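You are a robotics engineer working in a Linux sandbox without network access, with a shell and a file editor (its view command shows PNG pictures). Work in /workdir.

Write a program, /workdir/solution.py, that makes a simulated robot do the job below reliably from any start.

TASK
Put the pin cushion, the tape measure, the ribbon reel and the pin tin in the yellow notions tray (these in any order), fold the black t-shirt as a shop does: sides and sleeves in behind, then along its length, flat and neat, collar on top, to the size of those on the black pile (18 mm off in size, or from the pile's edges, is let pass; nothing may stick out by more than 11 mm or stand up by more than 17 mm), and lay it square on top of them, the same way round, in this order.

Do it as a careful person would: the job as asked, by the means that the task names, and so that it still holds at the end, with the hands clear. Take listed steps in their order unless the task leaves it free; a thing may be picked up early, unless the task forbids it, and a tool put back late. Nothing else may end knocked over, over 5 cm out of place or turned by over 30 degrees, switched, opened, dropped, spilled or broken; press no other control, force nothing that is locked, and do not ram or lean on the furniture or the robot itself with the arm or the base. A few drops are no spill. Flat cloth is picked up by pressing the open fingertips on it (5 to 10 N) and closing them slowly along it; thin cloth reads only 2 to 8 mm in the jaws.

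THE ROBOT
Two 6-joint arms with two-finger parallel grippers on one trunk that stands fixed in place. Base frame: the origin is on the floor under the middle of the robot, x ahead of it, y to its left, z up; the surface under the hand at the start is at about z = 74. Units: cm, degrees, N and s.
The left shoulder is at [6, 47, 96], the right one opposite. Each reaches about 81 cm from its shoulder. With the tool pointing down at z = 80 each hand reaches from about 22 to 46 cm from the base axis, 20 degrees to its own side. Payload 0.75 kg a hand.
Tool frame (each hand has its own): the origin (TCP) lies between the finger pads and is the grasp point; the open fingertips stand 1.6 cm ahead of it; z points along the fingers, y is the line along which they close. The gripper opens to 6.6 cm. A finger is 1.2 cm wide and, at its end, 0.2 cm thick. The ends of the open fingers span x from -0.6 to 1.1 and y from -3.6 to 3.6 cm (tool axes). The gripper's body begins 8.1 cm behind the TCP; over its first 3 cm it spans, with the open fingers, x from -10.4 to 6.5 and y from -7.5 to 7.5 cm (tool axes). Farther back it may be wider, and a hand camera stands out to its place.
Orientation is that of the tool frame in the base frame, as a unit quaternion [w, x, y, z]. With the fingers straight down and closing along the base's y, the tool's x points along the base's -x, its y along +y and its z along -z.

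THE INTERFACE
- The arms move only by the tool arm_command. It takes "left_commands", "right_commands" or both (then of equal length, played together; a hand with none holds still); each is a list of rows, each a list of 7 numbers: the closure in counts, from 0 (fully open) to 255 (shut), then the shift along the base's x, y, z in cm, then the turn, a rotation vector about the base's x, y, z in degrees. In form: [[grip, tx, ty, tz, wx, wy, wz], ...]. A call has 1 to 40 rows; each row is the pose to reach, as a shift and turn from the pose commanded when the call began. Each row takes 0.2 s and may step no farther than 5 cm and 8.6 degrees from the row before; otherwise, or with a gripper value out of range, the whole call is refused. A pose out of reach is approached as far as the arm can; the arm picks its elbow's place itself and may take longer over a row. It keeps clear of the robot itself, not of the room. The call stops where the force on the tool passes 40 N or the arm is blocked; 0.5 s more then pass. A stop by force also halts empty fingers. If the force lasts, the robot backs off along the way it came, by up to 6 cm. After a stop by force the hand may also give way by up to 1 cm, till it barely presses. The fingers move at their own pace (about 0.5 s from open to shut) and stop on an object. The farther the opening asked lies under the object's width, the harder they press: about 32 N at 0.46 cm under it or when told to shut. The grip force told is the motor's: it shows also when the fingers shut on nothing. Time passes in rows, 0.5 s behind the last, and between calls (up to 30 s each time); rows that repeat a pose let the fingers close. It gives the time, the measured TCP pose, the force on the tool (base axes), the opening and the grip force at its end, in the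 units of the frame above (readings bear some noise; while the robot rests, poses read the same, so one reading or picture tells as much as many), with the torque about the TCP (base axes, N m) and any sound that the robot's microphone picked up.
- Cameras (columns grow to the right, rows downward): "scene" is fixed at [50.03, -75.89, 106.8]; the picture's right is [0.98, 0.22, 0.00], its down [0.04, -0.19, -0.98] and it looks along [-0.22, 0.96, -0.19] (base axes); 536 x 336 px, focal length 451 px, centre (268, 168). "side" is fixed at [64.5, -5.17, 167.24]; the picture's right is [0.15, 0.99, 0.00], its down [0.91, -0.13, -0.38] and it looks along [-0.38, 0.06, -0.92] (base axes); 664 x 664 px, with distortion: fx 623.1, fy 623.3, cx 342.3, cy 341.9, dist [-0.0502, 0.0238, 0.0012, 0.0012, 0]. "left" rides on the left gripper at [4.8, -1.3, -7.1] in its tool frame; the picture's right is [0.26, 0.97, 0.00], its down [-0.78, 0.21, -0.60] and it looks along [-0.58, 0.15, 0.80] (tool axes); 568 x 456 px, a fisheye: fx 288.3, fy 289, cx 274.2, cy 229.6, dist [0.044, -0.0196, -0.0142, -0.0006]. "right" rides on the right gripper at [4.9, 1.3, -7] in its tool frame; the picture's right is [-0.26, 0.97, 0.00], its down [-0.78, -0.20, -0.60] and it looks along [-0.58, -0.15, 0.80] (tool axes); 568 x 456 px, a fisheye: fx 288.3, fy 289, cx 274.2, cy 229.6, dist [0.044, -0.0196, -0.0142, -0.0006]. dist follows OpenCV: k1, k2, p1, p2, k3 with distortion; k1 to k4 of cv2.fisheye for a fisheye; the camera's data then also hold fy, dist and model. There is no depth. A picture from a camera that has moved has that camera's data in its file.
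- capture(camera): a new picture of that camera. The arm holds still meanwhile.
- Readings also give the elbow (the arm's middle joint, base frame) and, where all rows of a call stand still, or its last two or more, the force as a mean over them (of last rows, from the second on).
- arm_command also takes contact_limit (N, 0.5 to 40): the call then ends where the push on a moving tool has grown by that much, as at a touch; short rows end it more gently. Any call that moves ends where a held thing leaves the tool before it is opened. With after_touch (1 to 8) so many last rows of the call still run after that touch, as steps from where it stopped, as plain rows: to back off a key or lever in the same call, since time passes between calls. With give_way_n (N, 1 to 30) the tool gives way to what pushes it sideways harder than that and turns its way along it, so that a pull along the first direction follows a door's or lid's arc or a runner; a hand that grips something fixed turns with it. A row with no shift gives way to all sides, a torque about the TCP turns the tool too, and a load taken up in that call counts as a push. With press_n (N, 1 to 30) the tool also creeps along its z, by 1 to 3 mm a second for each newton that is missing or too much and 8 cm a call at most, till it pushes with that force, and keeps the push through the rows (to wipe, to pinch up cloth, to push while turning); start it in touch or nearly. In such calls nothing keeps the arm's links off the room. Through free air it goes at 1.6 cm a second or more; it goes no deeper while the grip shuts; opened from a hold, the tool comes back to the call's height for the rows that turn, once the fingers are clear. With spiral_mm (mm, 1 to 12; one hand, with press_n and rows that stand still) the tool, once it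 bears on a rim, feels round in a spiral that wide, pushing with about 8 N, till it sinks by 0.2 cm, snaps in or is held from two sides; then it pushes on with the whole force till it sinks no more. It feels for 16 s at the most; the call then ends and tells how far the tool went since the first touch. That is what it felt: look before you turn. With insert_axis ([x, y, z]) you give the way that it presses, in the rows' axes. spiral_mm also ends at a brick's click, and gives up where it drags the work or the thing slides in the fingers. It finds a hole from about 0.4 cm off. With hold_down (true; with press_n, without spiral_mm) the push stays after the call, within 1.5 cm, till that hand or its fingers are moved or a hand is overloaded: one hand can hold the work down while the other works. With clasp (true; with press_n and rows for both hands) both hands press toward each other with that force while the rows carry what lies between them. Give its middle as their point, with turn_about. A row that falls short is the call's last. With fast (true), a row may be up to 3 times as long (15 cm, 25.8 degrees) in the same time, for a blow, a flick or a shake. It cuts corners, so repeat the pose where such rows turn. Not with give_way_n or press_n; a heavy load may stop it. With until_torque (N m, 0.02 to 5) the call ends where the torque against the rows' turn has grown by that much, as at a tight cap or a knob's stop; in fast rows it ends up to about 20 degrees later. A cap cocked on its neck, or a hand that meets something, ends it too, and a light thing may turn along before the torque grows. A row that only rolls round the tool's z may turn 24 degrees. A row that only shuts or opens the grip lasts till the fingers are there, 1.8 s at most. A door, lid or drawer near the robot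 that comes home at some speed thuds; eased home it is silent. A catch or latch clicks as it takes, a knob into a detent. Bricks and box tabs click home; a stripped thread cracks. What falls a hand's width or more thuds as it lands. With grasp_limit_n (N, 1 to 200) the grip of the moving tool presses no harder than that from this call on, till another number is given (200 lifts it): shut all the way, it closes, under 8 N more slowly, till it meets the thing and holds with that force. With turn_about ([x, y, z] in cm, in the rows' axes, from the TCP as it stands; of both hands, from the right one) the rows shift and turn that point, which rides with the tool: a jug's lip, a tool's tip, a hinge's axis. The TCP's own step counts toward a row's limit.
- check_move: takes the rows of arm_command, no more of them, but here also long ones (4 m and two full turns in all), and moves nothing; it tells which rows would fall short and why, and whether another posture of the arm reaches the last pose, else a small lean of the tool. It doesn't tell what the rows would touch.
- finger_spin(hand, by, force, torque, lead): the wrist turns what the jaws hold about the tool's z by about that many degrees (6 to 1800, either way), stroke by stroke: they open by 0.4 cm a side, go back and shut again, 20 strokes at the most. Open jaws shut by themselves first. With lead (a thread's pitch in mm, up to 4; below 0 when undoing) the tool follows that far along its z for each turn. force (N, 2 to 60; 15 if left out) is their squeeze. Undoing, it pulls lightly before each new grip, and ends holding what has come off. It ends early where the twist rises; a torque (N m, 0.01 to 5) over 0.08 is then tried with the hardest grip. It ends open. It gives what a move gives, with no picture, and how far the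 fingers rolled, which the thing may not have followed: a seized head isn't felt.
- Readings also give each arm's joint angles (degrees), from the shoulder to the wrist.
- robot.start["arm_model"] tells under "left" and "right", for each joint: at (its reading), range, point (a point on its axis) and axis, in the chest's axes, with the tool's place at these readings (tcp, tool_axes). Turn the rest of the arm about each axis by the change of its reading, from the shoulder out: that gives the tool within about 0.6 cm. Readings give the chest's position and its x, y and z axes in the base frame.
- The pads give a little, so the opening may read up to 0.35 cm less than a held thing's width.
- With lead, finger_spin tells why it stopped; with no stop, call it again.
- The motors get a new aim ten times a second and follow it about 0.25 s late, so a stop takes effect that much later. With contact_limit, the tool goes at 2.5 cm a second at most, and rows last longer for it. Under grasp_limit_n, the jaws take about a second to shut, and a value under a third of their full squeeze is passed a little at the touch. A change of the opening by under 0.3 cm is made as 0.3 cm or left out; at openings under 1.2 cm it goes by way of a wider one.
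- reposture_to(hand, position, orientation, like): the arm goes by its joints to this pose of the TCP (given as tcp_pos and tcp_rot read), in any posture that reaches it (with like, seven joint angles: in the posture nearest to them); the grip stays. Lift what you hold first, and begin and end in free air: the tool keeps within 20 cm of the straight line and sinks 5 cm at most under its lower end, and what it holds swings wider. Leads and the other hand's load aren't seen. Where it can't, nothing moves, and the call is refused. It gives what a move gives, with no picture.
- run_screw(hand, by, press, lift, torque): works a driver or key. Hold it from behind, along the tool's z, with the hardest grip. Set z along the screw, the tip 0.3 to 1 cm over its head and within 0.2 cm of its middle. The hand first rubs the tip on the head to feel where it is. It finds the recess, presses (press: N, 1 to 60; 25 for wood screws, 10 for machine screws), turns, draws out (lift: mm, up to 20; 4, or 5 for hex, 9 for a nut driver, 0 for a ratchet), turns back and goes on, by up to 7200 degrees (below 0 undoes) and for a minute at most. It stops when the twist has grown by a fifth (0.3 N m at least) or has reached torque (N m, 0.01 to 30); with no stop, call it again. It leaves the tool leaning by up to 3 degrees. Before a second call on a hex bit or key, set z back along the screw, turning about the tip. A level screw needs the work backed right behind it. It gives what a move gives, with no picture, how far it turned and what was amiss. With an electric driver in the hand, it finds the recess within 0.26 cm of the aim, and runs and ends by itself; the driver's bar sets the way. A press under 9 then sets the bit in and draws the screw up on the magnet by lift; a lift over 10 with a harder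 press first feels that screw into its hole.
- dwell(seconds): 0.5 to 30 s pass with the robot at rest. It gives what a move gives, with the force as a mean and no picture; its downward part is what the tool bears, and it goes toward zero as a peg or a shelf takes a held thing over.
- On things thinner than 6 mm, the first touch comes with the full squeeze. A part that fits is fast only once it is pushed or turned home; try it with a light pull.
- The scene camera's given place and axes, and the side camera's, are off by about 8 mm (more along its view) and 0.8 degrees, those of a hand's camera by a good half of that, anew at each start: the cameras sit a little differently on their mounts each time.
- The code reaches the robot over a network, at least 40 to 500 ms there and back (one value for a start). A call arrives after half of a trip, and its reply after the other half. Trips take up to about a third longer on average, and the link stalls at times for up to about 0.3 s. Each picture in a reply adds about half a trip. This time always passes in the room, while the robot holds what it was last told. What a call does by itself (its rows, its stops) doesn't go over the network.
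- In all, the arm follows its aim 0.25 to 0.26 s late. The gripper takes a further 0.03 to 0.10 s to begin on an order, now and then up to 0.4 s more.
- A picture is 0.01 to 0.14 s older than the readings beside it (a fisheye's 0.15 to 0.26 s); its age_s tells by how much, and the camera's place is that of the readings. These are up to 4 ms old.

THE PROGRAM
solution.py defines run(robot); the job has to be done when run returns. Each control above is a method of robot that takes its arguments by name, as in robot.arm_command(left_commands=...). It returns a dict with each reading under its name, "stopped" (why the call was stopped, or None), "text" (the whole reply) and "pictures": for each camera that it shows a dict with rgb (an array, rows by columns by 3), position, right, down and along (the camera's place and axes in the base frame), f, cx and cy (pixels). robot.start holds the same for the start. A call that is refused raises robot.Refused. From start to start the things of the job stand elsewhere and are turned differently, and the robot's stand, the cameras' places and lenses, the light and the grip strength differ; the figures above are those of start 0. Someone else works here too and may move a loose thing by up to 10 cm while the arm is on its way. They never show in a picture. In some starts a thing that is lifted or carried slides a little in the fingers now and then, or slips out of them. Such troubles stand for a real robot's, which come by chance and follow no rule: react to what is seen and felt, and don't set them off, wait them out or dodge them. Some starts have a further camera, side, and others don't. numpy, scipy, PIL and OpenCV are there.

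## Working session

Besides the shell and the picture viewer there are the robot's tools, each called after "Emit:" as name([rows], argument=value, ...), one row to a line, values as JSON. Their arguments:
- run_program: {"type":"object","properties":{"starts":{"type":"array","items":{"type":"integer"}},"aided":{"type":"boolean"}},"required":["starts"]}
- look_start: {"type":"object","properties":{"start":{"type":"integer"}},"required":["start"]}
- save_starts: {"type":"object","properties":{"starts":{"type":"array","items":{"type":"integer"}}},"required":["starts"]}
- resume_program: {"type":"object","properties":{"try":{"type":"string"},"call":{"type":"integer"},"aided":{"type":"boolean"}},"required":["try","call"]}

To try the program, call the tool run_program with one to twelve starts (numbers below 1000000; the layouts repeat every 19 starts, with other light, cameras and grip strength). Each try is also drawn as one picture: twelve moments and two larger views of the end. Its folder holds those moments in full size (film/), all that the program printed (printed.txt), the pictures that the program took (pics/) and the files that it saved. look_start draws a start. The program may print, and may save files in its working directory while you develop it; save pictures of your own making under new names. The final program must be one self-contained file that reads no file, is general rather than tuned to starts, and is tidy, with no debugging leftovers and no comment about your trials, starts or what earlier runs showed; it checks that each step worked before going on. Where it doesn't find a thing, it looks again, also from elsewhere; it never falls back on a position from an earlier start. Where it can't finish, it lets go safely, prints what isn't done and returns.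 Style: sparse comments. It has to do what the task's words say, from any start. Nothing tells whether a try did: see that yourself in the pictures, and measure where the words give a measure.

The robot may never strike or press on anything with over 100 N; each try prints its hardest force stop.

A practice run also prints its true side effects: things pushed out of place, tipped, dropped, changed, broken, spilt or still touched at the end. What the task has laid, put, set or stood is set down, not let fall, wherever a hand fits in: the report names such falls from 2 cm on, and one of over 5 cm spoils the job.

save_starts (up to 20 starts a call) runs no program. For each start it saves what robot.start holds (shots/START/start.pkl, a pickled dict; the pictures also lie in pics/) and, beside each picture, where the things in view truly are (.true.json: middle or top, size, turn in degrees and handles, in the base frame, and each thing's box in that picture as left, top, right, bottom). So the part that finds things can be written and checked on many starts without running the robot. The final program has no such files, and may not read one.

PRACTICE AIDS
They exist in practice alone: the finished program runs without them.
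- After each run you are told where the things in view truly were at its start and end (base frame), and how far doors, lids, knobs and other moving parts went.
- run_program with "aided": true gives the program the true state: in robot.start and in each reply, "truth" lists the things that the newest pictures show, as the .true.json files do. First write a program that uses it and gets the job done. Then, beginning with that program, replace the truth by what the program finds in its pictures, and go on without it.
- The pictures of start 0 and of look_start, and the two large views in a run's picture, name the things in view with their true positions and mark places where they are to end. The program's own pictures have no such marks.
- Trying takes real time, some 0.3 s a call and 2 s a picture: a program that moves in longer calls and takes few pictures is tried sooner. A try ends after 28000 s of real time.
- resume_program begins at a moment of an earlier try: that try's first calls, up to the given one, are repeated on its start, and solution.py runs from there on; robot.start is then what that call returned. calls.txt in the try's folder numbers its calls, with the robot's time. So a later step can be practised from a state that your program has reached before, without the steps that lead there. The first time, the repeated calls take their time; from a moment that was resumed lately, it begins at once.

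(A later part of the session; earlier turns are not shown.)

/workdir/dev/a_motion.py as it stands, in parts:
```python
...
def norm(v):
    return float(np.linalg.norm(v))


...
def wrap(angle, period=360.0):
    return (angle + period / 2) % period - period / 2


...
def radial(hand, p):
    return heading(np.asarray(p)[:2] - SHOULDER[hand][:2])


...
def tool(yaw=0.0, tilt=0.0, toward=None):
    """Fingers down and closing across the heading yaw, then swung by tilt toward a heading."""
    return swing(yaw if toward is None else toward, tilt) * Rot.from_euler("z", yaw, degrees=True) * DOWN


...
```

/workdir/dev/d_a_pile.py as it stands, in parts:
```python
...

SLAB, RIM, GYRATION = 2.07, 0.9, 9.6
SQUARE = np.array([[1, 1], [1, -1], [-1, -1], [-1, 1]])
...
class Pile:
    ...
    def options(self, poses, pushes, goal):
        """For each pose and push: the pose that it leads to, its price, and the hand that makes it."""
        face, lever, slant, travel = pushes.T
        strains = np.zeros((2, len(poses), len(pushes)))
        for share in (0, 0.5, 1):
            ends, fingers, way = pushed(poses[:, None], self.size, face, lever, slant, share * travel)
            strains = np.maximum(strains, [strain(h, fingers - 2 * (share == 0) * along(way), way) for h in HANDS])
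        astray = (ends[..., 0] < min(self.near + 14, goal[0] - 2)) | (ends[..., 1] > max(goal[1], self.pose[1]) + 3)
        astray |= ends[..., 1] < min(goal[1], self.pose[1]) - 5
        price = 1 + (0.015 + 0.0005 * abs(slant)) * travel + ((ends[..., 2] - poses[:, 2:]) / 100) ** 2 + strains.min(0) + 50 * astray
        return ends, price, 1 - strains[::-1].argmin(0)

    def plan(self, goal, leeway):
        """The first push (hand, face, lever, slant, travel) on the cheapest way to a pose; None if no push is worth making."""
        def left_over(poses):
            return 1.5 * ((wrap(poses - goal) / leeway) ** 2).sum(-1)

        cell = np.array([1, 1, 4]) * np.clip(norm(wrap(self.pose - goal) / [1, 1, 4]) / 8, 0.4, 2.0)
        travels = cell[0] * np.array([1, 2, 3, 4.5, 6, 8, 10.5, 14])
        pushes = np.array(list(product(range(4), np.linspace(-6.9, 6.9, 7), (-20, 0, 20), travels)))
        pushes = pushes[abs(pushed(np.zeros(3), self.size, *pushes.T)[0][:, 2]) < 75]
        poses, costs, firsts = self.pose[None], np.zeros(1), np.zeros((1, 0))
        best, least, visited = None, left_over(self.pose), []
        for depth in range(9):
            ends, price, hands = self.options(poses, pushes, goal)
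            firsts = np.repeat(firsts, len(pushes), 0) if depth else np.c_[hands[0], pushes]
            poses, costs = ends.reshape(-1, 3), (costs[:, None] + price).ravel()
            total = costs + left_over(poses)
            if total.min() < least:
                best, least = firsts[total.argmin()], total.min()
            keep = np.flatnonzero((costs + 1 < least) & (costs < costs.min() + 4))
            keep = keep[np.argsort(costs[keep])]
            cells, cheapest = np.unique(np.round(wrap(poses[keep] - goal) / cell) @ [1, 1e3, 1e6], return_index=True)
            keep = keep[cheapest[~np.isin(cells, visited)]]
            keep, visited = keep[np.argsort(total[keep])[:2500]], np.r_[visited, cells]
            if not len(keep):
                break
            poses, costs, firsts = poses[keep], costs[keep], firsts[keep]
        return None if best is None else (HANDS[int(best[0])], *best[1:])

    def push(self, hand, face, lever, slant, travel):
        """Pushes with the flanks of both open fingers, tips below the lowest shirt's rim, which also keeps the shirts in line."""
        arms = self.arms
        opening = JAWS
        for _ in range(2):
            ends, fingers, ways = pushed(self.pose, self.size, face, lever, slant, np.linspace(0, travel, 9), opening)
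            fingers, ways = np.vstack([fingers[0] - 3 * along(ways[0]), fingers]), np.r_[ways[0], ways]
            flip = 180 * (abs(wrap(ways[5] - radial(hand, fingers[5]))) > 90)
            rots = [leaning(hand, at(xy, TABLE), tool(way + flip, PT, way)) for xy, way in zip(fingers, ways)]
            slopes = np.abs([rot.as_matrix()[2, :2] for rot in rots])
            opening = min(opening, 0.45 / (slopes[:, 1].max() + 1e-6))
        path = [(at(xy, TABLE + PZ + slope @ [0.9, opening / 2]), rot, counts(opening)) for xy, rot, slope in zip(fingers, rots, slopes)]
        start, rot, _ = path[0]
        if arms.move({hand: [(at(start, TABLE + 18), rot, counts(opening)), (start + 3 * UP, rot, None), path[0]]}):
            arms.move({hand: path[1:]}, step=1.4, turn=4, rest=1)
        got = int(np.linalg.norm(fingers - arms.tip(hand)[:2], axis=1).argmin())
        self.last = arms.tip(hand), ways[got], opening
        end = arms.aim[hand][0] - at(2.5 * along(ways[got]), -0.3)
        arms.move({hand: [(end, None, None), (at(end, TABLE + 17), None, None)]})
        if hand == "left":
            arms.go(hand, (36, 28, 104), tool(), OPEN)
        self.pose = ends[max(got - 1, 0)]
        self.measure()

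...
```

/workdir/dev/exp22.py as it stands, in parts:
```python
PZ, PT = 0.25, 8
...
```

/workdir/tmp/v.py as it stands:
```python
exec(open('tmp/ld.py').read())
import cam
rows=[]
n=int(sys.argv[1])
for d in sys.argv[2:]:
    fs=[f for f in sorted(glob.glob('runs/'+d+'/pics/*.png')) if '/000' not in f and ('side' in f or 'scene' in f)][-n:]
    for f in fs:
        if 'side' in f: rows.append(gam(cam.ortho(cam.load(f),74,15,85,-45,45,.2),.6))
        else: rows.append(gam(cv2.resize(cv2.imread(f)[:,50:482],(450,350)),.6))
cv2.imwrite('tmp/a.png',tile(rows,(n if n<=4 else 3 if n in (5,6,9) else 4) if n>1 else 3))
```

```bash
cd /workdir; python tmp/pl.py 031_start0 031_start5 031_start9 031_start16
```

```text
== 031_start0
l5/-0.4 r5/-0.4  | 44 -61 -17 e -0.6,-0.4,-2 | x0,-0,0 | 0.7,-0.7,-2 0.0,-1.4,1 
f1 -4.60   0 12.0 r7/0.2 r7/0.8  | 52 -52 -51 e -0.9,-0.2,-1 | x-1,1,-0 | -0.5,-1.3,1 -0.3,-0.4,1 gap -0.1 dh 2 op 6.6
f2 -2.30   0 28.0 r6/0.4 r7/0.3  | 44 -25 -92 e -0.8,-0.0,-1 | x-1,-1,1 | -0.9,-0.7,1 -0.4,-0.5,1 gap 0.3 dh 2 op 6.6
f2 -6.90   0  9.5 r7/0.1 r7/0.1  | 47 -15 -122 e -0.8,-0.2,0 | x-0,-1,-11 | -1.1,-0.4,1 -0.5,-0.3,1 gap 0.7 dh 11 op 6.6
THERE 0.65
f1  2.30 -20  6.0 r7/0.2 r7/0.5  | 52 -17 -100 e -0.9,-0.2,0 | x-0,-2,0 | -1.8,-0.9,1 -1.3,-0.7,1 gap -0.4 dh 4 op 6.6
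f0  6.90   0  6.0 r12/0.4 r7/0.2  | 53 -24 -78 e -1.1,-0.2,-3 | x-1,1,4 | -0.8,-0.5,-3 -0.3,-0.4,-2 gap 1.6 dh -3 op 2.2
f0 -2.30 -20 12.0 r9/0.5 r7/0.2  | 56 -35 -60 e -0.9,-0.2,-2 | x-3,-0,-3 | -1.2,-0.6,-1 -0.8,-0.5,-1 gap 1.3 dh 4 op 2.8
f0 -6.90 -20 16.0 r7/0.3 r7/0.4  | 58 -52 -78 e -1.0,0.2,-3 | x-2,0,-5 | -0.6,0.4,-1 -0.3,-0.1,0 gap 0.8 dh 7 op 6.6
f0  4.60 -20  4.0 r7/0.3 r7/0.3  | 59 -56 -68 e -1.0,0.2,-3 | x-1,0,10 | -1.2,0.1,-2 -0.9,-0.2,-1 gap 1.0 dh -8 op 6.6
f3  4.60   0 12.0 r16/0.5 r8/0.2  | 50 -64 -33 e -0.8,0.1,-2 | x-0,1,-1 | -0.5,1.3,-5 -0.3,1.0,-4 gap -0.1 dh -1 op 3.0
f2  2.30   0  6.0 r11/0.9 r7/0.1  | 44 -61 -25 e -0.6,-0.2,-1 | x1,-1,1 | 1.1,0.0,-3 0.9,-0.1,-2 gap 0.3 dh -2 op 6.6
f0  6.90 -20  0.8 r2/-0.1 r5/0.1  | 45 -61 -23 e -0.9,-0.2,-1 | x-1,0,3 | -0.2,0.3,-3 -0.2,0.2,-2 gap 1.4 dh -3 op 6.6
f2  4.60 -20  1.2 r3/0.2 r7/0.1  | 43 -60 -18 e -0.6,-0.3,-1 | x1,-1,1 | 0.6,-0.4,-4 0.5,-0.5,-2 gap 0.1 dh -2 op 6.6
f0  0.00   0  1.2 r2/0.2 r5/0.1  | 45 -60 -18 e -0.8,-0.3,-1 | x-1,0,0 | -0.3,-0.2,-3 -0.3,-0.4,-2 gap 1.2 dh -1 op 6.6
BACK 0.37
== 031_start5
l5/-0.1 r5/-0.4  | 60 -62 -13 e -0.8,-0.0,-1 | x-16,1,-4 | 0.8,-0.9,-2 0.1,-1.6,1 
f1  6.90  20 12.0 r19/0.4 r8/-0.2  | 57 -49 8 e -0.8,-0.2,-1 | x-1,-1,-1 | 1.3,-0.2,-2 0.7,-0.2,1 gap 1.3 dh 0 op 1.4
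f1 -6.90  20  9.0 r7/0.3 r7/0.2  | 59 -41 -36 e -1.1,-0.3,-1 | x-2,0,-13 | -0.1,-1.4,1 -0.2,-0.5,1 gap 1.3 dh 15 op 6.6
f2 -4.60   0 16.0 r13/0.6 r7/0.1  | 50 -26 -86 e -1.2,-0.1,0 | x1,-1,5 | -0.8,-1.5,3 -0.3,-1.2,3 gap 0.1 dh -1 op 2.7
f2 -4.60  20  5.7 r7/0.2 r7/0.2  | 49 -20 -109 e -1.2,-0.2,0 | x-0,-1,-7 | -2.1,-0.6,3 -1.6,-0.3,3 gap 0.1 dh 9 op 6.6
f3 -6.90   0  5.1 r4/0.2 r7/0.3  | 45 -16 -133 e -1.2,-0.5,3 | x0,-1,1 | -1.0,-0.6,6 -0.7,-0.4,5 gap 0.8 dh 1 op 6.6
THERE 0.4
f1  6.90 -20  9.0 r7/-0.3 r7/-0.0  | 53 -19 -89 e -1.0,-0.2,1 | x-0,-2,14 | -0.7,-1.5,4 -0.4,-1.3,4 gap 1.1 dh -10 op 6.6
f0  2.30   0 21.0 r11/0.2 r7/0.3  | 59 -40 -62 e -1.1,0.1,0 | x-0,1,4 | -1.0,-0.4,4 -0.8,-0.3,4 gap 1.3 dh 0 op 2.4
f0  2.30 -20  6.0 r7/0.3 r7/0.2  | 62 -44 -44 e -1.2,0.1,0 | x-1,-1,5 | -1.0,-0.1,2 -0.7,-0.2,3 gap 0.6 dh -1 op 6.6
f0  4.60 -20  2.0 r7/0.3 r7/0.2  | 63 -46 -37 e -1.2,0.1,0 | x-1,0,4 | -1.0,-0.1,2 -0.7,-0.2,3 gap 0.6 dh 0 op 6.6
f3  4.60   0 12.0 r15/0.7 r8/0.2  | 61 -57 2 e -1.3,-0.1,0 | x-1,-0,-5 | -0.7,0.4,-1 -0.2,0.4,1 gap -0.3 dh 3 op 1.9
f3 -4.60   0  4.5 r8/0.6 r11/0.1  | 60 -62 -14 e -1.1,-0.0,0 | x0,0,3 | -0.7,0.0,-1 -0.5,-0.4,1 gap 0.9 dh -6 op 2.9
BACK 0.15
== 031_start9
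l5/-0.3 r5/-0.5  | 57 -42 -27 e -0.2,-0.3,0 | x3,-20,16 | 0.6,0.0,-1 -0.2,-0.4,1 
f2 -4.60   0 21.0 r12/0.4 r7/0.1  | 45 -24 -90 e -0.1,-0.3,0 | x1,-1,2 | -0.1,-1.4,0 -0.5,-1.2,2 gap 0.2 dh -1 op 3.7
f2 -4.60  20  7.1 r7/0.3 r7/0.1  | 46 -17 -115 e -0.4,-0.4,0 | x-1,-0,-12 | -0.7,-0.9,1 -1.0,-0.3,2 gap 0.3 dh 11 op 6.6
THERE 0.87
f1  6.90 -20  2.0 r7/0.5 r7/0.3  | 48 -18 -106 e -0.4,-0.3,0 | x-0,-0,4 | -1.5,-0.8,0 -1.7,-0.5,3 gap -0.3 dh -3 op 6.6
f0  4.60   0 21.0 r8/0.4 r7/0.4  | 53 -38 -55 e -0.3,-0.2,-2 | x-1,1,9 | -0.8,-0.4,-1 -0.7,-0.4,1 gap 1.0 dh -7 op 3.9
f0  6.90 -20  2.2 r8/0.0 r8/0.3  | 55 -41 -48 e -0.4,-0.1,-1 | x-1,0,7 | -1.0,0.0,-1 -0.8,-0.3,2 gap 0.3 dh -7 op 6.6
f0  4.60 -20  2.2 r7/0.2 r7/0.3  | 57 -43 -42 e -0.5,-0.1,-1 | x-1,0,5 | -1.0,0.0,-2 -0.8,-0.2,2 gap 0.3 dh -6 op 6.6
f1  4.60   0  2.2 r7/0.2 r7/0.3  | 58 -41 -39 e -0.5,-0.2,-1 | x-0,0,3 | -1.1,-0.3,-2 -0.6,-0.2,2 gap 0.3 dh -2 op 6.6
f3  6.90 -20  1.9 r6/0.4 r7/0.1  | 57 -43 -28 e -0.3,-0.0,-1 | x-0,1,1 | -0.8,0.6,-6 -0.3,0.6,-2 gap 0.4 dh -5 op 3.6
f1  4.60  20  1.2 r7/0.2 r7/0.3  | 58 -42 -29 e -0.5,-0.1,-2 | x-0,0,1 | -1.1,0.0,-6 -0.6,0.1,-2 gap 0.5 dh -4 op 6.6
BACK 0.63
== 031_start16
l5/-0.3 r5/-0.4  | 61 -54 -28 e -0.4,-0.7,0 | x-4,12,1 | 0.7,-0.1,-2 -0.1,-0.3,1 
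f3  6.90 -20  4.0 r6/0.0 r7/-0.0  | 59 -58 -6 e -0.6,-0.6,0 | x-0,0,3 | 0.8,-0.4,-1 0.2,-0.7,1 gap 0.5 dh -3 op 6.6
f1  2.30  20 12.0 r8/0.0 r7/-0.1  | 59 -46 -18 e -0.5,-0.7,0 | x-2,1,1 | 0.7,-1.0,0 0.2,-0.9,1 gap 0.7 dh 0 op 3.6
f1 -6.90  20  4.0 r7/-0.1 r7/0.3  | 60 -43 -38 e -0.7,-0.7,0 | x-1,0,-6 | 0.1,-1.0,3 -0.1,-0.4,2 gap 0.7 dh 5 op 6.6
f1 -6.90  20  4.0 r7/-0.1 r7/0.2  | 63 -40 -60 e -0.9,-0.6,0 | x-1,1,-3 | -0.5,-1.3,4 -0.4,-0.6,2 gap 0.3 dh 5 op 6.6
f2 -4.60  20 12.0 r10/0.1 r7/0.2  | 62 -29 -115 e -0.7,-0.7,1 | x-3,-0,-8 | -1.7,-0.6,5 -1.0,-0.3,3 gap 0.9 dh 11 op 2.5
f2 -6.90  20  4.0 r7/-0.1 r7/0.2  | 64 -24 -136 e -0.5,-0.1,-1 | x-1,-1,-5 | -1.4,0.0,5 -0.9,0.0,3 gap 0.5 dh 8 op 6.6
f1 -6.90 -20  4.0 r20/0.3 r24/0.2  | 66 -28 -142 e -0.2,-0.2,0 | x-0,-0,-0 | -1.5,0.2,4 -0.9,0.1,3 gap -0.3 dh 3 op 1.2
f1 -6.90 -20  4.0 r24/0.0 r27/0.4  | 67 -31 -149 e -0.2,-0.2,-1 | x-0,-0,0 | -1.5,0.4,4 -1.0,0.2,3 gap -0.4 dh 2 op 1.1
f3 -6.90  20  4.0 r12/0.2 r7/-0.2  | 66 -27 -175 e 0.1,-0.4,-1 | x-1,-1,0 | -1.6,-0.1,7 -1.3,-0.3,4 gap 1.8 dh 8 op 1.4
f3  6.90  20 16.0 r29/-0.1 r25/0.5  | 57 -14 -158 e 0.1,-0.5,-2 | x-2,-1,10 | -0.2,-1.9,6 -0.4,-1.2,3 gap 0.0 dh 1 op 0.9
f1  4.60 -20  2.5 r10/0.1 r7/-0.2  | 59 -16 -149 e 0.0,-0.3,-3 | x-1,-0,4 | -0.9,-0.7,2 -1.1,-0.4,0 gap 1.0 dh 1 op 2.7
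f1  4.60 -20  2.4 r7/0.1 r7/-0.2  | 60 -19 -140 e -0.0,-0.4,-4 | x-0,0,4 | -0.9,-0.6,0 -0.8,-0.6,0 gap 0.7 dh 2 op 6.6
f3 -4.60  20  5.7 r9/-0.1 r7/0.0  | 57 -14 -169 e 0.1,-0.4,-2 | x-2,-1,0 | -1.6,-1.0,2 -1.6,-0.9,1 gap 1.2 dh 3 op 2.8
f1  4.60 -20  3.1 r16/-0.0 r7/-0.2  | 59 -17 -156 e -0.0,-0.2,-3 | x-1,0,2 | -2.0,0.0,-2 -2.0,-0.2,-2 gap 0.5 dh 0 op 1.6
THERE 2.71
f1  6.90 -20  2.0 r7/-0.1 r8/-0.1  | 60 -20 -145 e -0.0,-0.3,-4 | x-1,0,2 | -1.7,-0.4,-2 -1.7,-0.6,-2 gap 0.5 dh 1 op 6.1
f1 -6.90 -20 21.0 r26/0.2 r13/0.3  | 59 -40 -180 e -0.6,-0.0,1 | x0,0,-1 | -1.5,1.8,-1 -1.6,1.3,-2 gap -0.6 dh -1 op 1.1
f1  4.60 -20  9.0 r7/-0.0 r7/0.1  | 60 -48 -139 e -1.7,-0.6,-4 | x-1,-1,5 | -2.0,0.0,-2 -1.7,-0.3,-2 gap 0.1 dh -2 op 6.6
f0  4.60 -20 12.0 r16/0.7 r7/-0.1  | 54 -59 -84 e -1.4,-0.2,-4 | x-1,1,7 | -1.2,-0.3,-3 -0.9,-0.4,-3 gap 1.5 dh -5 op 2.4
f0  4.60 -20  4.0 r7/-0.1 r7/-0.0  | 54 -63 -68 e -1.5,-0.5,-4 | x-0,1,6 | -1.8,-0.5,-3 -1.4,-0.6,-3 gap 0.8 dh -4 op 6.6
f1  6.90   0  8.6 r7/-0.2 r7/0.1  | 60 -58 -36 e -1.1,-0.9,-4 | x0,-0,4 | -1.4,-0.9,-3 -0.9,-0.7,-3 gap 0.9 dh -2 op 6.6
f1  6.90  20  4.0 r7/-0.0 r7/0.2  | 62 -54 -31 e -1.1,-0.9,-5 | x-0,0,2 | -1.2,-1.0,-4 -0.8,-0.7,-3 gap 0.8 dh 0 op 6.6
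BACK 0.54
```

```bash
cd /workdir
python - <<'E'
s=open('dev/d_a_pile.py').read()
s=s.replace("2.07, 0.9, 9.6","2.07, 1.2, 10.2").replace("(-20, 0, 20)","(-14, 0, 14)").replace("tool(way + flip, PT, way)","tool(way + flip, 17, way)").replace("TABLE + PZ + slope","TABLE + 0.2 + slope")
s=s.replace("cell = np.array([1, 1, 4]) * np.clip(norm(wrap(self.pose - goal) / [1, 1, 4]) / 8, 0.4, 2.0)","cell = leeway / 2")
s=s.replace("+ strains.min(0) + 50 * astray","+ strains.min(0)\n        price += 0.06 * np.maximum(ends[..., 0] - goal[0] - 5, 0) + 50 * astray")
s=s.replace("radial(hand, fingers[5]))) > 90)","radial(hand, fingers[5]))) > 110)")
open('dev/d_a_pile.py','w').write(s)
E
for d in runs/00[6789]_*; do echo $d $(grep -h "span" $d/log.txt 2>/dev/null| cut -c8-40) $(ls $d/pics | grep -c side); done; python tmp/v.py 1 009_start1 009_start4 009_start12 008_start1 008_start4 008_start15 008_start12 007_start0 007_start3
```

```text
runs/006_start1003 span 22.98 8
runs/006_start1004 span 33.57 8
runs/006_start101 span 44.49 8
runs/006_start123456 span 28.13 8
runs/006_start13 span 28.17 8
runs/006_start15 span 23.94 8
runs/006_start16 span 33.25 8
runs/006_start2 span 43.77 8
runs/006_start21 span 43.22 8
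runs/006_start6 span 42.46 8
runs/006_start9 span 42.46 8
runs/006_start999998 span 44.53 8
runs/007_start0 4
runs/007_start12 4
runs/007_start3 4
runs/007_start8 4
runs/008_start1 4
runs/008_start12 4
runs/008_start15 4
runs/008_start4 4
runs/009_start1 span 48.85 15.5 52.25 8
runs/009_start12 span 43.59 15.43 47.24 8
runs/009_start4 span 42.09 15.65 45.9 8
```

View /workdir/tmp/a.png

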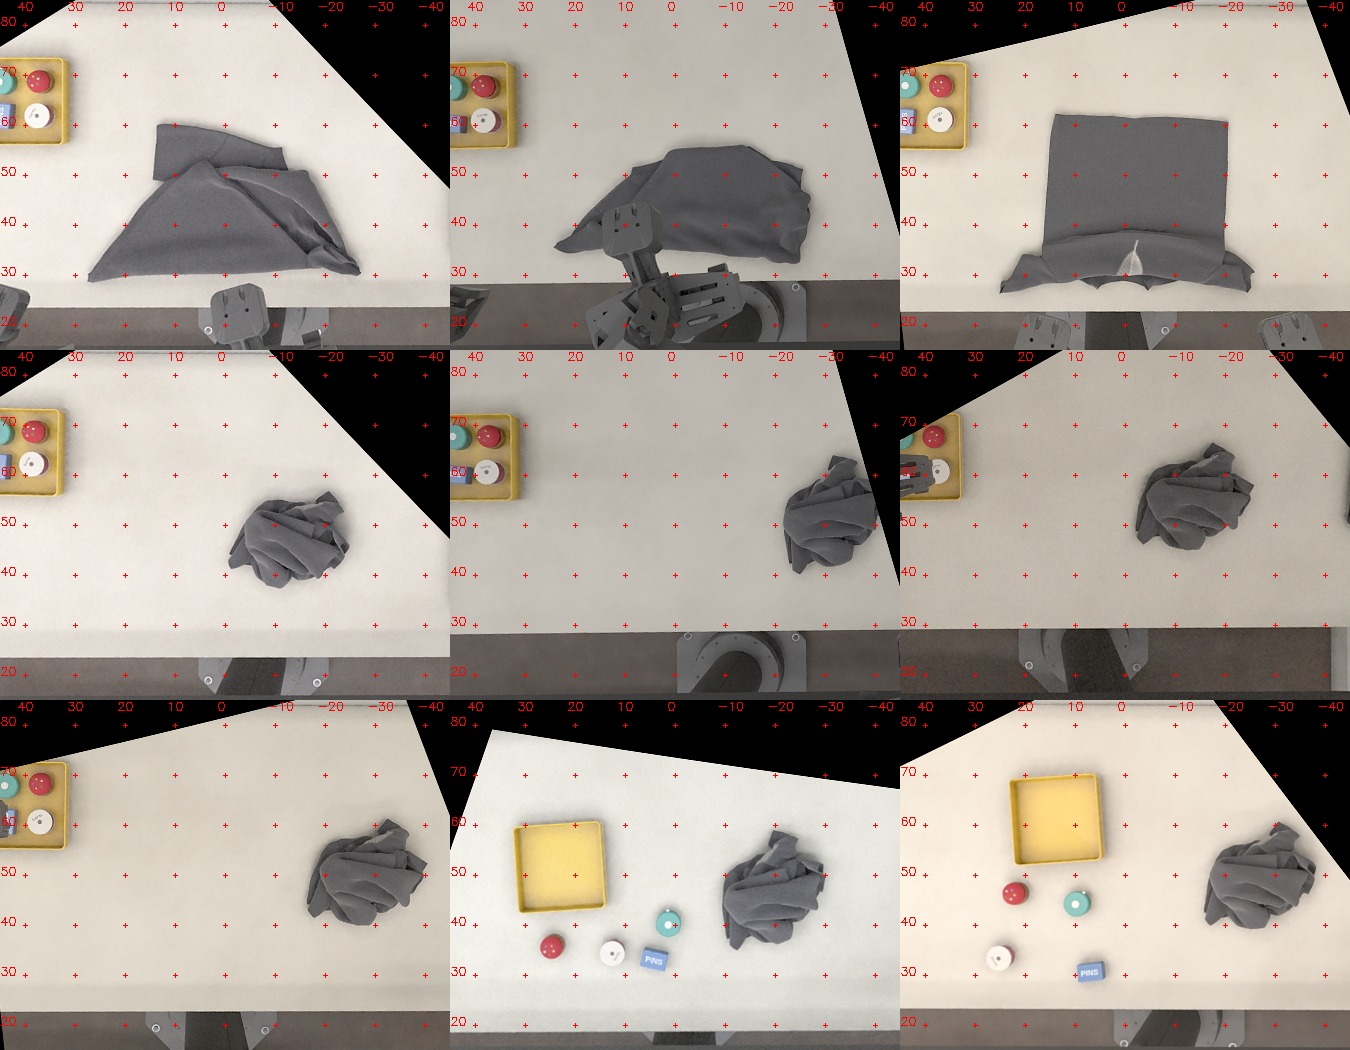

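```bash
cd /workdir; ls dev dev/old tmp; wc -l dev/*.py; cat dev/a_motion.py
```

```text
dev:
_resume.py
a_motion.py
b_vision.py
base0.py
build.sh
c_notions.py
cal.py
cal2.py
cal3.py
cal4.py
cal5.py
cam.py
d_a_pile.py
d_cloth.py
dbg.py
e_fold.py
exp1.py
exp10.py
exp11.py
exp12.py
exp13.py
exp14.py
exp15.py
exp16.py
exp17.py
exp18.py
exp19.py
exp2.py
exp20.py
exp21.py
exp22.py
exp3.py
exp4.py
exp5.py
exp6.py
exp7.py
exp8.py
exp9.py
lib10.py
old
old_motion.py
resume.py
tex.py

dev/old:
d_cloth_v1.py
pile_point.py

tmp:
a.png
cov.py
fr.py
fr2.py
ld.py
lg.sh
m.png
m0.pkl
m12.pkl
m2.png
m3.pkl
m8.pkl
pl.py
s.py
t.py
v.py
z.py
     2 dev/_resume.py
   262 dev/a_motion.py
   217 dev/b_vision.py
    58 dev/base0.py
   245 dev/c_notions.py
    65 dev/cal.py
    27 dev/cal2.py
    59 dev/cal3.py
    38 dev/cal4.py
    45 dev/cal5.py
    39 dev/cam.py
   169 dev/d_a_pile.py
   108 dev/d_cloth.py
   107 dev/dbg.py
   143 dev/e_fold.py
    49 dev/exp1.py
    82 dev/exp10.py
    26 dev/exp11.py
    45 dev/exp12.py
    34 dev/exp13.py
    40 dev/exp14.py
    30 dev/exp15.py
    21 dev/exp16.py
    20 dev/exp17.py
     9 dev/exp18.py
    29 dev/exp19.py
    23 dev/exp2.py
    22 dev/exp20.py
    42 dev/exp21.py
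    19 dev/exp22.py
    19 dev/exp3.py
    25 dev/exp4.py
    19 dev/exp5.py
    28 dev/exp6.py
    60 dev/exp7.py
    21 dev/exp8.py
    38 dev/exp9.py
    51 dev/lib10.py
   178 dev/old_motion.py
    12 dev/resume.py
    28 dev/tex.py
  2554 total
"""Clears the notions into their tray, folds the black t-shirt and lays it on the pile.

Poses are those of the fingertips, in the base frame, in cm and degrees.
"""
from itertools import combinations, product

import cv2
import numpy as np
from scipy import ndimage
from scipy.optimize import least_squares
from scipy.spatial.transform import Rotation as Rot

HANDS = ("left", "right")
SIDE = {"left": 1.0, "right": -1.0}
SHOULDER = {h: np.array([6.0, 47.0 * SIDE[h], 96.0]) for h in HANDS}
UPPER_ARM, FOREARM, HAND, TIP, JAWS = 30.58, 30.0, 20.0, 1.6, 6.6
SOFTNESS = np.array([0, 0.025, 0.009, 0.1, 0.04, 0])
FRICTION = np.array([0.05, 0.8, 0.35, 0.2, 0.2, 0.1])
OPEN, SHUT = 0.0, 255.0
STILL = (None, None, None)
TABLE = 74.0
UP = np.array([0.0, 0.0, 1.0])
DOWN = Rot.from_matrix(np.diag([-1.0, 1.0, -1.0]))


class Trouble(Exception):
    """A step that could not be done."""


# ---------------------------------------------------------------- geometry

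def norm(v):
    return float(np.linalg.norm(v))


def unit(v):
    return np.asarray(v, float) / (norm(v) + 1e-12)


def heading(v):
    return float(np.degrees(np.arctan2(v[1], v[0])))


def along(angle):
    return np.stack([np.cos(np.radians(angle)), np.sin(np.radians(angle))], -1)


def turned(points, angle):
    c, s = along(angle)
    return np.asarray(points, float) @ np.array([[c, s], [-s, c]])


def wrap(angle, period=360.0):
    return (angle + period / 2) % period - period / 2


def at(xy, z):
    return np.array([xy[0], xy[1], z], float)


def other(hand):
    return HANDS[1 - HANDS.index(hand)]


def radial(hand, p):
    return heading(np.asarray(p)[:2] - SHOULDER[hand][:2])


def distance(hand, p):
    return norm(np.asarray(p)[:2] - SHOULDER[hand][:2])


def swing(toward, tilt):
    c, s = along(toward)
    return Rot.from_rotvec(np.radians(tilt) * np.array([s, -c, 0.0]))


def tool(yaw=0.0, tilt=0.0, toward=None):
    """Fingers down and closing across the heading yaw, then swung by tilt toward a heading."""
    return swing(yaw if toward is None else toward, tilt) * Rot.from_euler("z", yaw, degrees=True) * DOWN


def counts(width):
    return float(np.clip(SHUT * (1 - width / JAWS), OPEN, SHUT))


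# ---------------------------------------------------------------- arms

class Posture:
    """The arm's joints for a fingertip pose; spare is the reach left over."""

    def __init__(self, hand, tip, rot):
        x, y, z = rot.as_matrix().T
        shoulder, wrist = SHOULDER[hand], tip - (HAND + TIP) * z
        w = wrist - shoulder
        r, d = np.hypot(w[0], w[1]), norm(w)
        lowest = np.radians(81.0)
        if np.arctan2(r, w[2]) > lowest:
            spare = FOREARM - np.hypot(max(r - UPPER_ARM * np.sin(lowest), 0.0), w[2] - UPPER_ARM * np.cos(lowest))
        else:
            spare = UPPER_ARM + FOREARM - d
        self.spare = min(spare, d - 14.0)
        cos = min((UPPER_ARM ** 2 + d * d - FOREARM ** 2) / (2 * UPPER_ARM * d), 1.0)
        upper = np.arctan2(r, w[2]) - np.arccos(cos)
        out, side = np.array([w[0], w[1], 0.0]) / r, np.array([-w[1], w[0], 0.0]) / r
        elbow = shoulder + UPPER_ARM * (np.sin(upper) * out + np.cos(upper) * UP)
        fore = unit(wrist - elbow)
        under = fore[2] * out - (fore @ out) * UP
        twist = np.arctan2(z @ side, z @ under)
        hinge = np.cos(twist) * side - np.sin(twist) * under
        roll = np.arctan2(hinge @ x, hinge @ y)
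        bend = np.arccos(fore[2]) - upper
        self.angles = np.degrees([np.arctan2(w[1], w[0]), upper, bend, twist, np.arccos(np.clip(fore @ z, -1, 1)), roll])
        self.axes = np.array([UP, side, side, fore, hinge, z])
        self.pivots = np.array([shoulder, shoulder, elbow, wrist, wrist, wrist])
        self.tip, self.rot = tip, rot

    def lack(self, margin=1.2):
        """How far the pose lies outside what the arm does with ease."""
        twist, pitch, roll = self.angles[3:]
        beyond = max(18 - pitch, pitch - 119, 0) + max(abs(twist) - 100, 0) + max(abs(roll) - 165, 0)
        return max(margin - self.spare, 0) + 0.3 * beyond

    def response(self, point):
        """Turn and shift of a point of the hand for one degree of each joint."""
        return np.radians(self.axes.T), np.radians(np.cross(self.axes, point - self.pivots).T)

    def changed(self, by):
        """The fingertip pose after small changes of the joints."""
        turn, shift = self.response(self.tip)
        return self.tip + shift @ by, Rot.from_rotvec(turn @ by) * self.rot

    def sag(self):
        """How far the soft joints give under the hand's weight."""
        lever = self.tip - self.rot.apply([0, 0, 14.0]) - self.pivots
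        return SOFTNESS * (np.cross(lever, -UP) * self.axes).sum(1)


def leaning(hand, tip, rot, margin=1.2):
    """The orientation rot, swung toward or away from the shoulder no more than the reach demands."""
    toward = radial(hand, tip)
    best, least = rot, np.inf
    for tilt in sorted(np.arange(-60.0, 100.0, 1.5), key=abs):
        swung = swing(toward, tilt) * rot
        lack = Posture(hand, tip, swung).lack(margin)
        if lack == 0:
            return swung
        if lack < least:
            best, least = swung, lack
    return best


def between(start, goal, step, turn):
    """Evenly spaced rows from start (left out) to goal, within the given shift and turn."""
    n, turns = 1, {}
    for h, (p, r, _) in goal.items():
        turns[h] = (r * start[h][1].inv()).as_rotvec()
        shift = norm(p - start[h][0]) + TIP * norm(turns[h])
        n = max(n, int(np.ceil(shift / step)), int(np.ceil(np.degrees(norm(turns[h])) / turn)))
    return [{h: (p + s * (goal[h][0] - p), Rot.from_rotvec(s * turns[h]) * r, g + s * (goal[h][2] - g))
             for h, (p, r, g) in start.items()} for s in np.arange(1, n) / n] + [goal]


class Arms:
    """Moves the fingertips through waypoints, allowing for the joints' offsets, sag and friction."""

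    def __init__(self, robot):
        self.robot = robot
        self.reply = robot.start
        self.offsets = {h: np.zeros(6) for h in HANDS}
        self.grip = {h: OPEN for h in HANDS}
        self.aim, self.sent, self.lead, self.unsure = {}, {}, {}, set()
        for h in HANDS:
            self.take_over(h)

    def take_over(self, hand):
        """Goes on from where the hand has got to."""
        posture = Posture(hand, *self.reading(hand))
        self.aim[hand], self.sent[hand] = posture.changed(self.offsets[hand]), posture.changed(-posture.sag())
        self.lead[hand] = np.zeros(6)
        self.unsure.add(hand)

    def pin_down(self, hand):
        """After a move through free air, what the hand misses by tells the pose that was really commanded."""
        tip, rot = Posture(hand, *self.reading(hand)).changed(self.offsets[hand])
        (aim, aim_rot), (sent, sent_rot) = self.aim[hand], self.sent[hand]
        self.sent[hand] = sent + tip - aim, rot * aim_rot.inv() * sent_rot
        self.unsure.remove(hand)

    def reading(self, hand):
        w, x, y, z = self.reply[hand + "_tcp_rot"]
        rot = Rot.from_quat([x, y, z, w])
        return np.array(self.reply[hand + "_tcp_pos"], float) + rot.apply([0, 0, TIP]), rot

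    def tip(self, hand):
        return Posture(hand, *self.reading(hand)).changed(self.offsets[hand])[0]

    def width(self, hand):
        return float(self.reply[hand + "_gripper_width"])

    def force(self, hand):
        return np.array(self.reply[hand + "_force"], float)

    def move(self, paths, step=4.2, turn=7.5, rest=0, **options):
        """paths: per hand, waypoints (tip, rot, grip), where None keeps the value before. True if all were reached."""
        pace = 3 if options.get("fast") else 1
        rows = [{h: (*self.aim[h], self.grip[h]) for h in paths}]
        for i in range(max(map(len, paths.values()))):
            goal = {}
            for h, path in paths.items():
                point = path[i] if i < len(path) else STILL
                p, r, g = (old if new is None else new for new, old in zip(point, rows[-1][h]))
                p = np.asarray(p, float)
                goal[h] = (p, r if point[0] is None and point[1] is None else leaning(h, p, r), g)
            for row in between(rows[-1], goal, step, turn):
                if row is not goal:
                    row = {h: (p, leaning(h, p, r, 0.6), g) for h, (p, r, g) in row.items()}
                rows += between(rows[-1], row, 4.6 * pace, 8.0 * pace)
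        sent = [{h: (*self.sent[h], self.grip[h]) for h in paths}]
        angles = {h: Posture(h, *self.aim[h]).angles for h in paths}
        for row in rows[1:] + rest * rows[-1:]:
            command = {}
            for h, (p, r, g) in row.items():
                posture = Posture(h, p, r)
                self.lead[h] = np.clip(self.lead[h] + wrap(posture.angles - angles[h]) / 0.3, -1, 1)
                angles[h], self.aim[h] = posture.angles, (p, r)
                command[h] = (*posture.changed(FRICTION * self.lead[h] - posture.sag() - self.offsets[h]), g)
            sent += between(sent[-1], command, 4.95 * pace, 8.55 * pace)
        done = all(self.play(sent[first:first + 40], options) for first in range(1, len(sent), 40))
        for h in paths:
            if not done:
                self.take_over(h)
            elif h in self.unsure and self.aim[h][0][2] > TABLE + 9 and norm(self.aim[h][0] - rows[0][h][0]) > 4:
                self.pin_down(h)
        return done

    def play(self, rows, options):
        commands = {}
        for h in rows[0]:
            p0, r0 = self.sent[h]
            tcp0 = p0 - r0.apply([0, 0, TIP])
            commands[h + "_commands"] = [
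                np.r_[g, p - r.apply([0, 0, TIP]) - tcp0, (r * r0.inv()).as_rotvec(degrees=True)].tolist()
                for p, r, g in (row[h] for row in rows)]
        self.reply = self.robot.arm_command(**commands, **options)
        done = not self.reply["stopped"] and "out of reach" not in self.reply["text"]
        for h, (p, r, self.grip[h]) in rows[-1].items():
            tip, rot = self.reading(h)
            self.sent[h] = p, r
            done &= norm(tip - p) < 4.5 and (rot * r.inv()).magnitude() < np.radians(11)
        return done

    def go(self, hand, tip=None, rot=None, grip=None, **options):
        return self.move({hand: [(tip, rot, grip)]}, **options)

    def reach(self, hand, tip, rot=None, grip=None, within=0.35):
        """Goes to a place and makes up for what is left of the way."""
        done = self.go(hand, tip, rot, grip, step=3.0)
        miss = tip - self.tip(hand)
        if done and norm(miss) > within:
            done = self.go(hand, tip + np.clip(miss, -1, 1))
        return done
```

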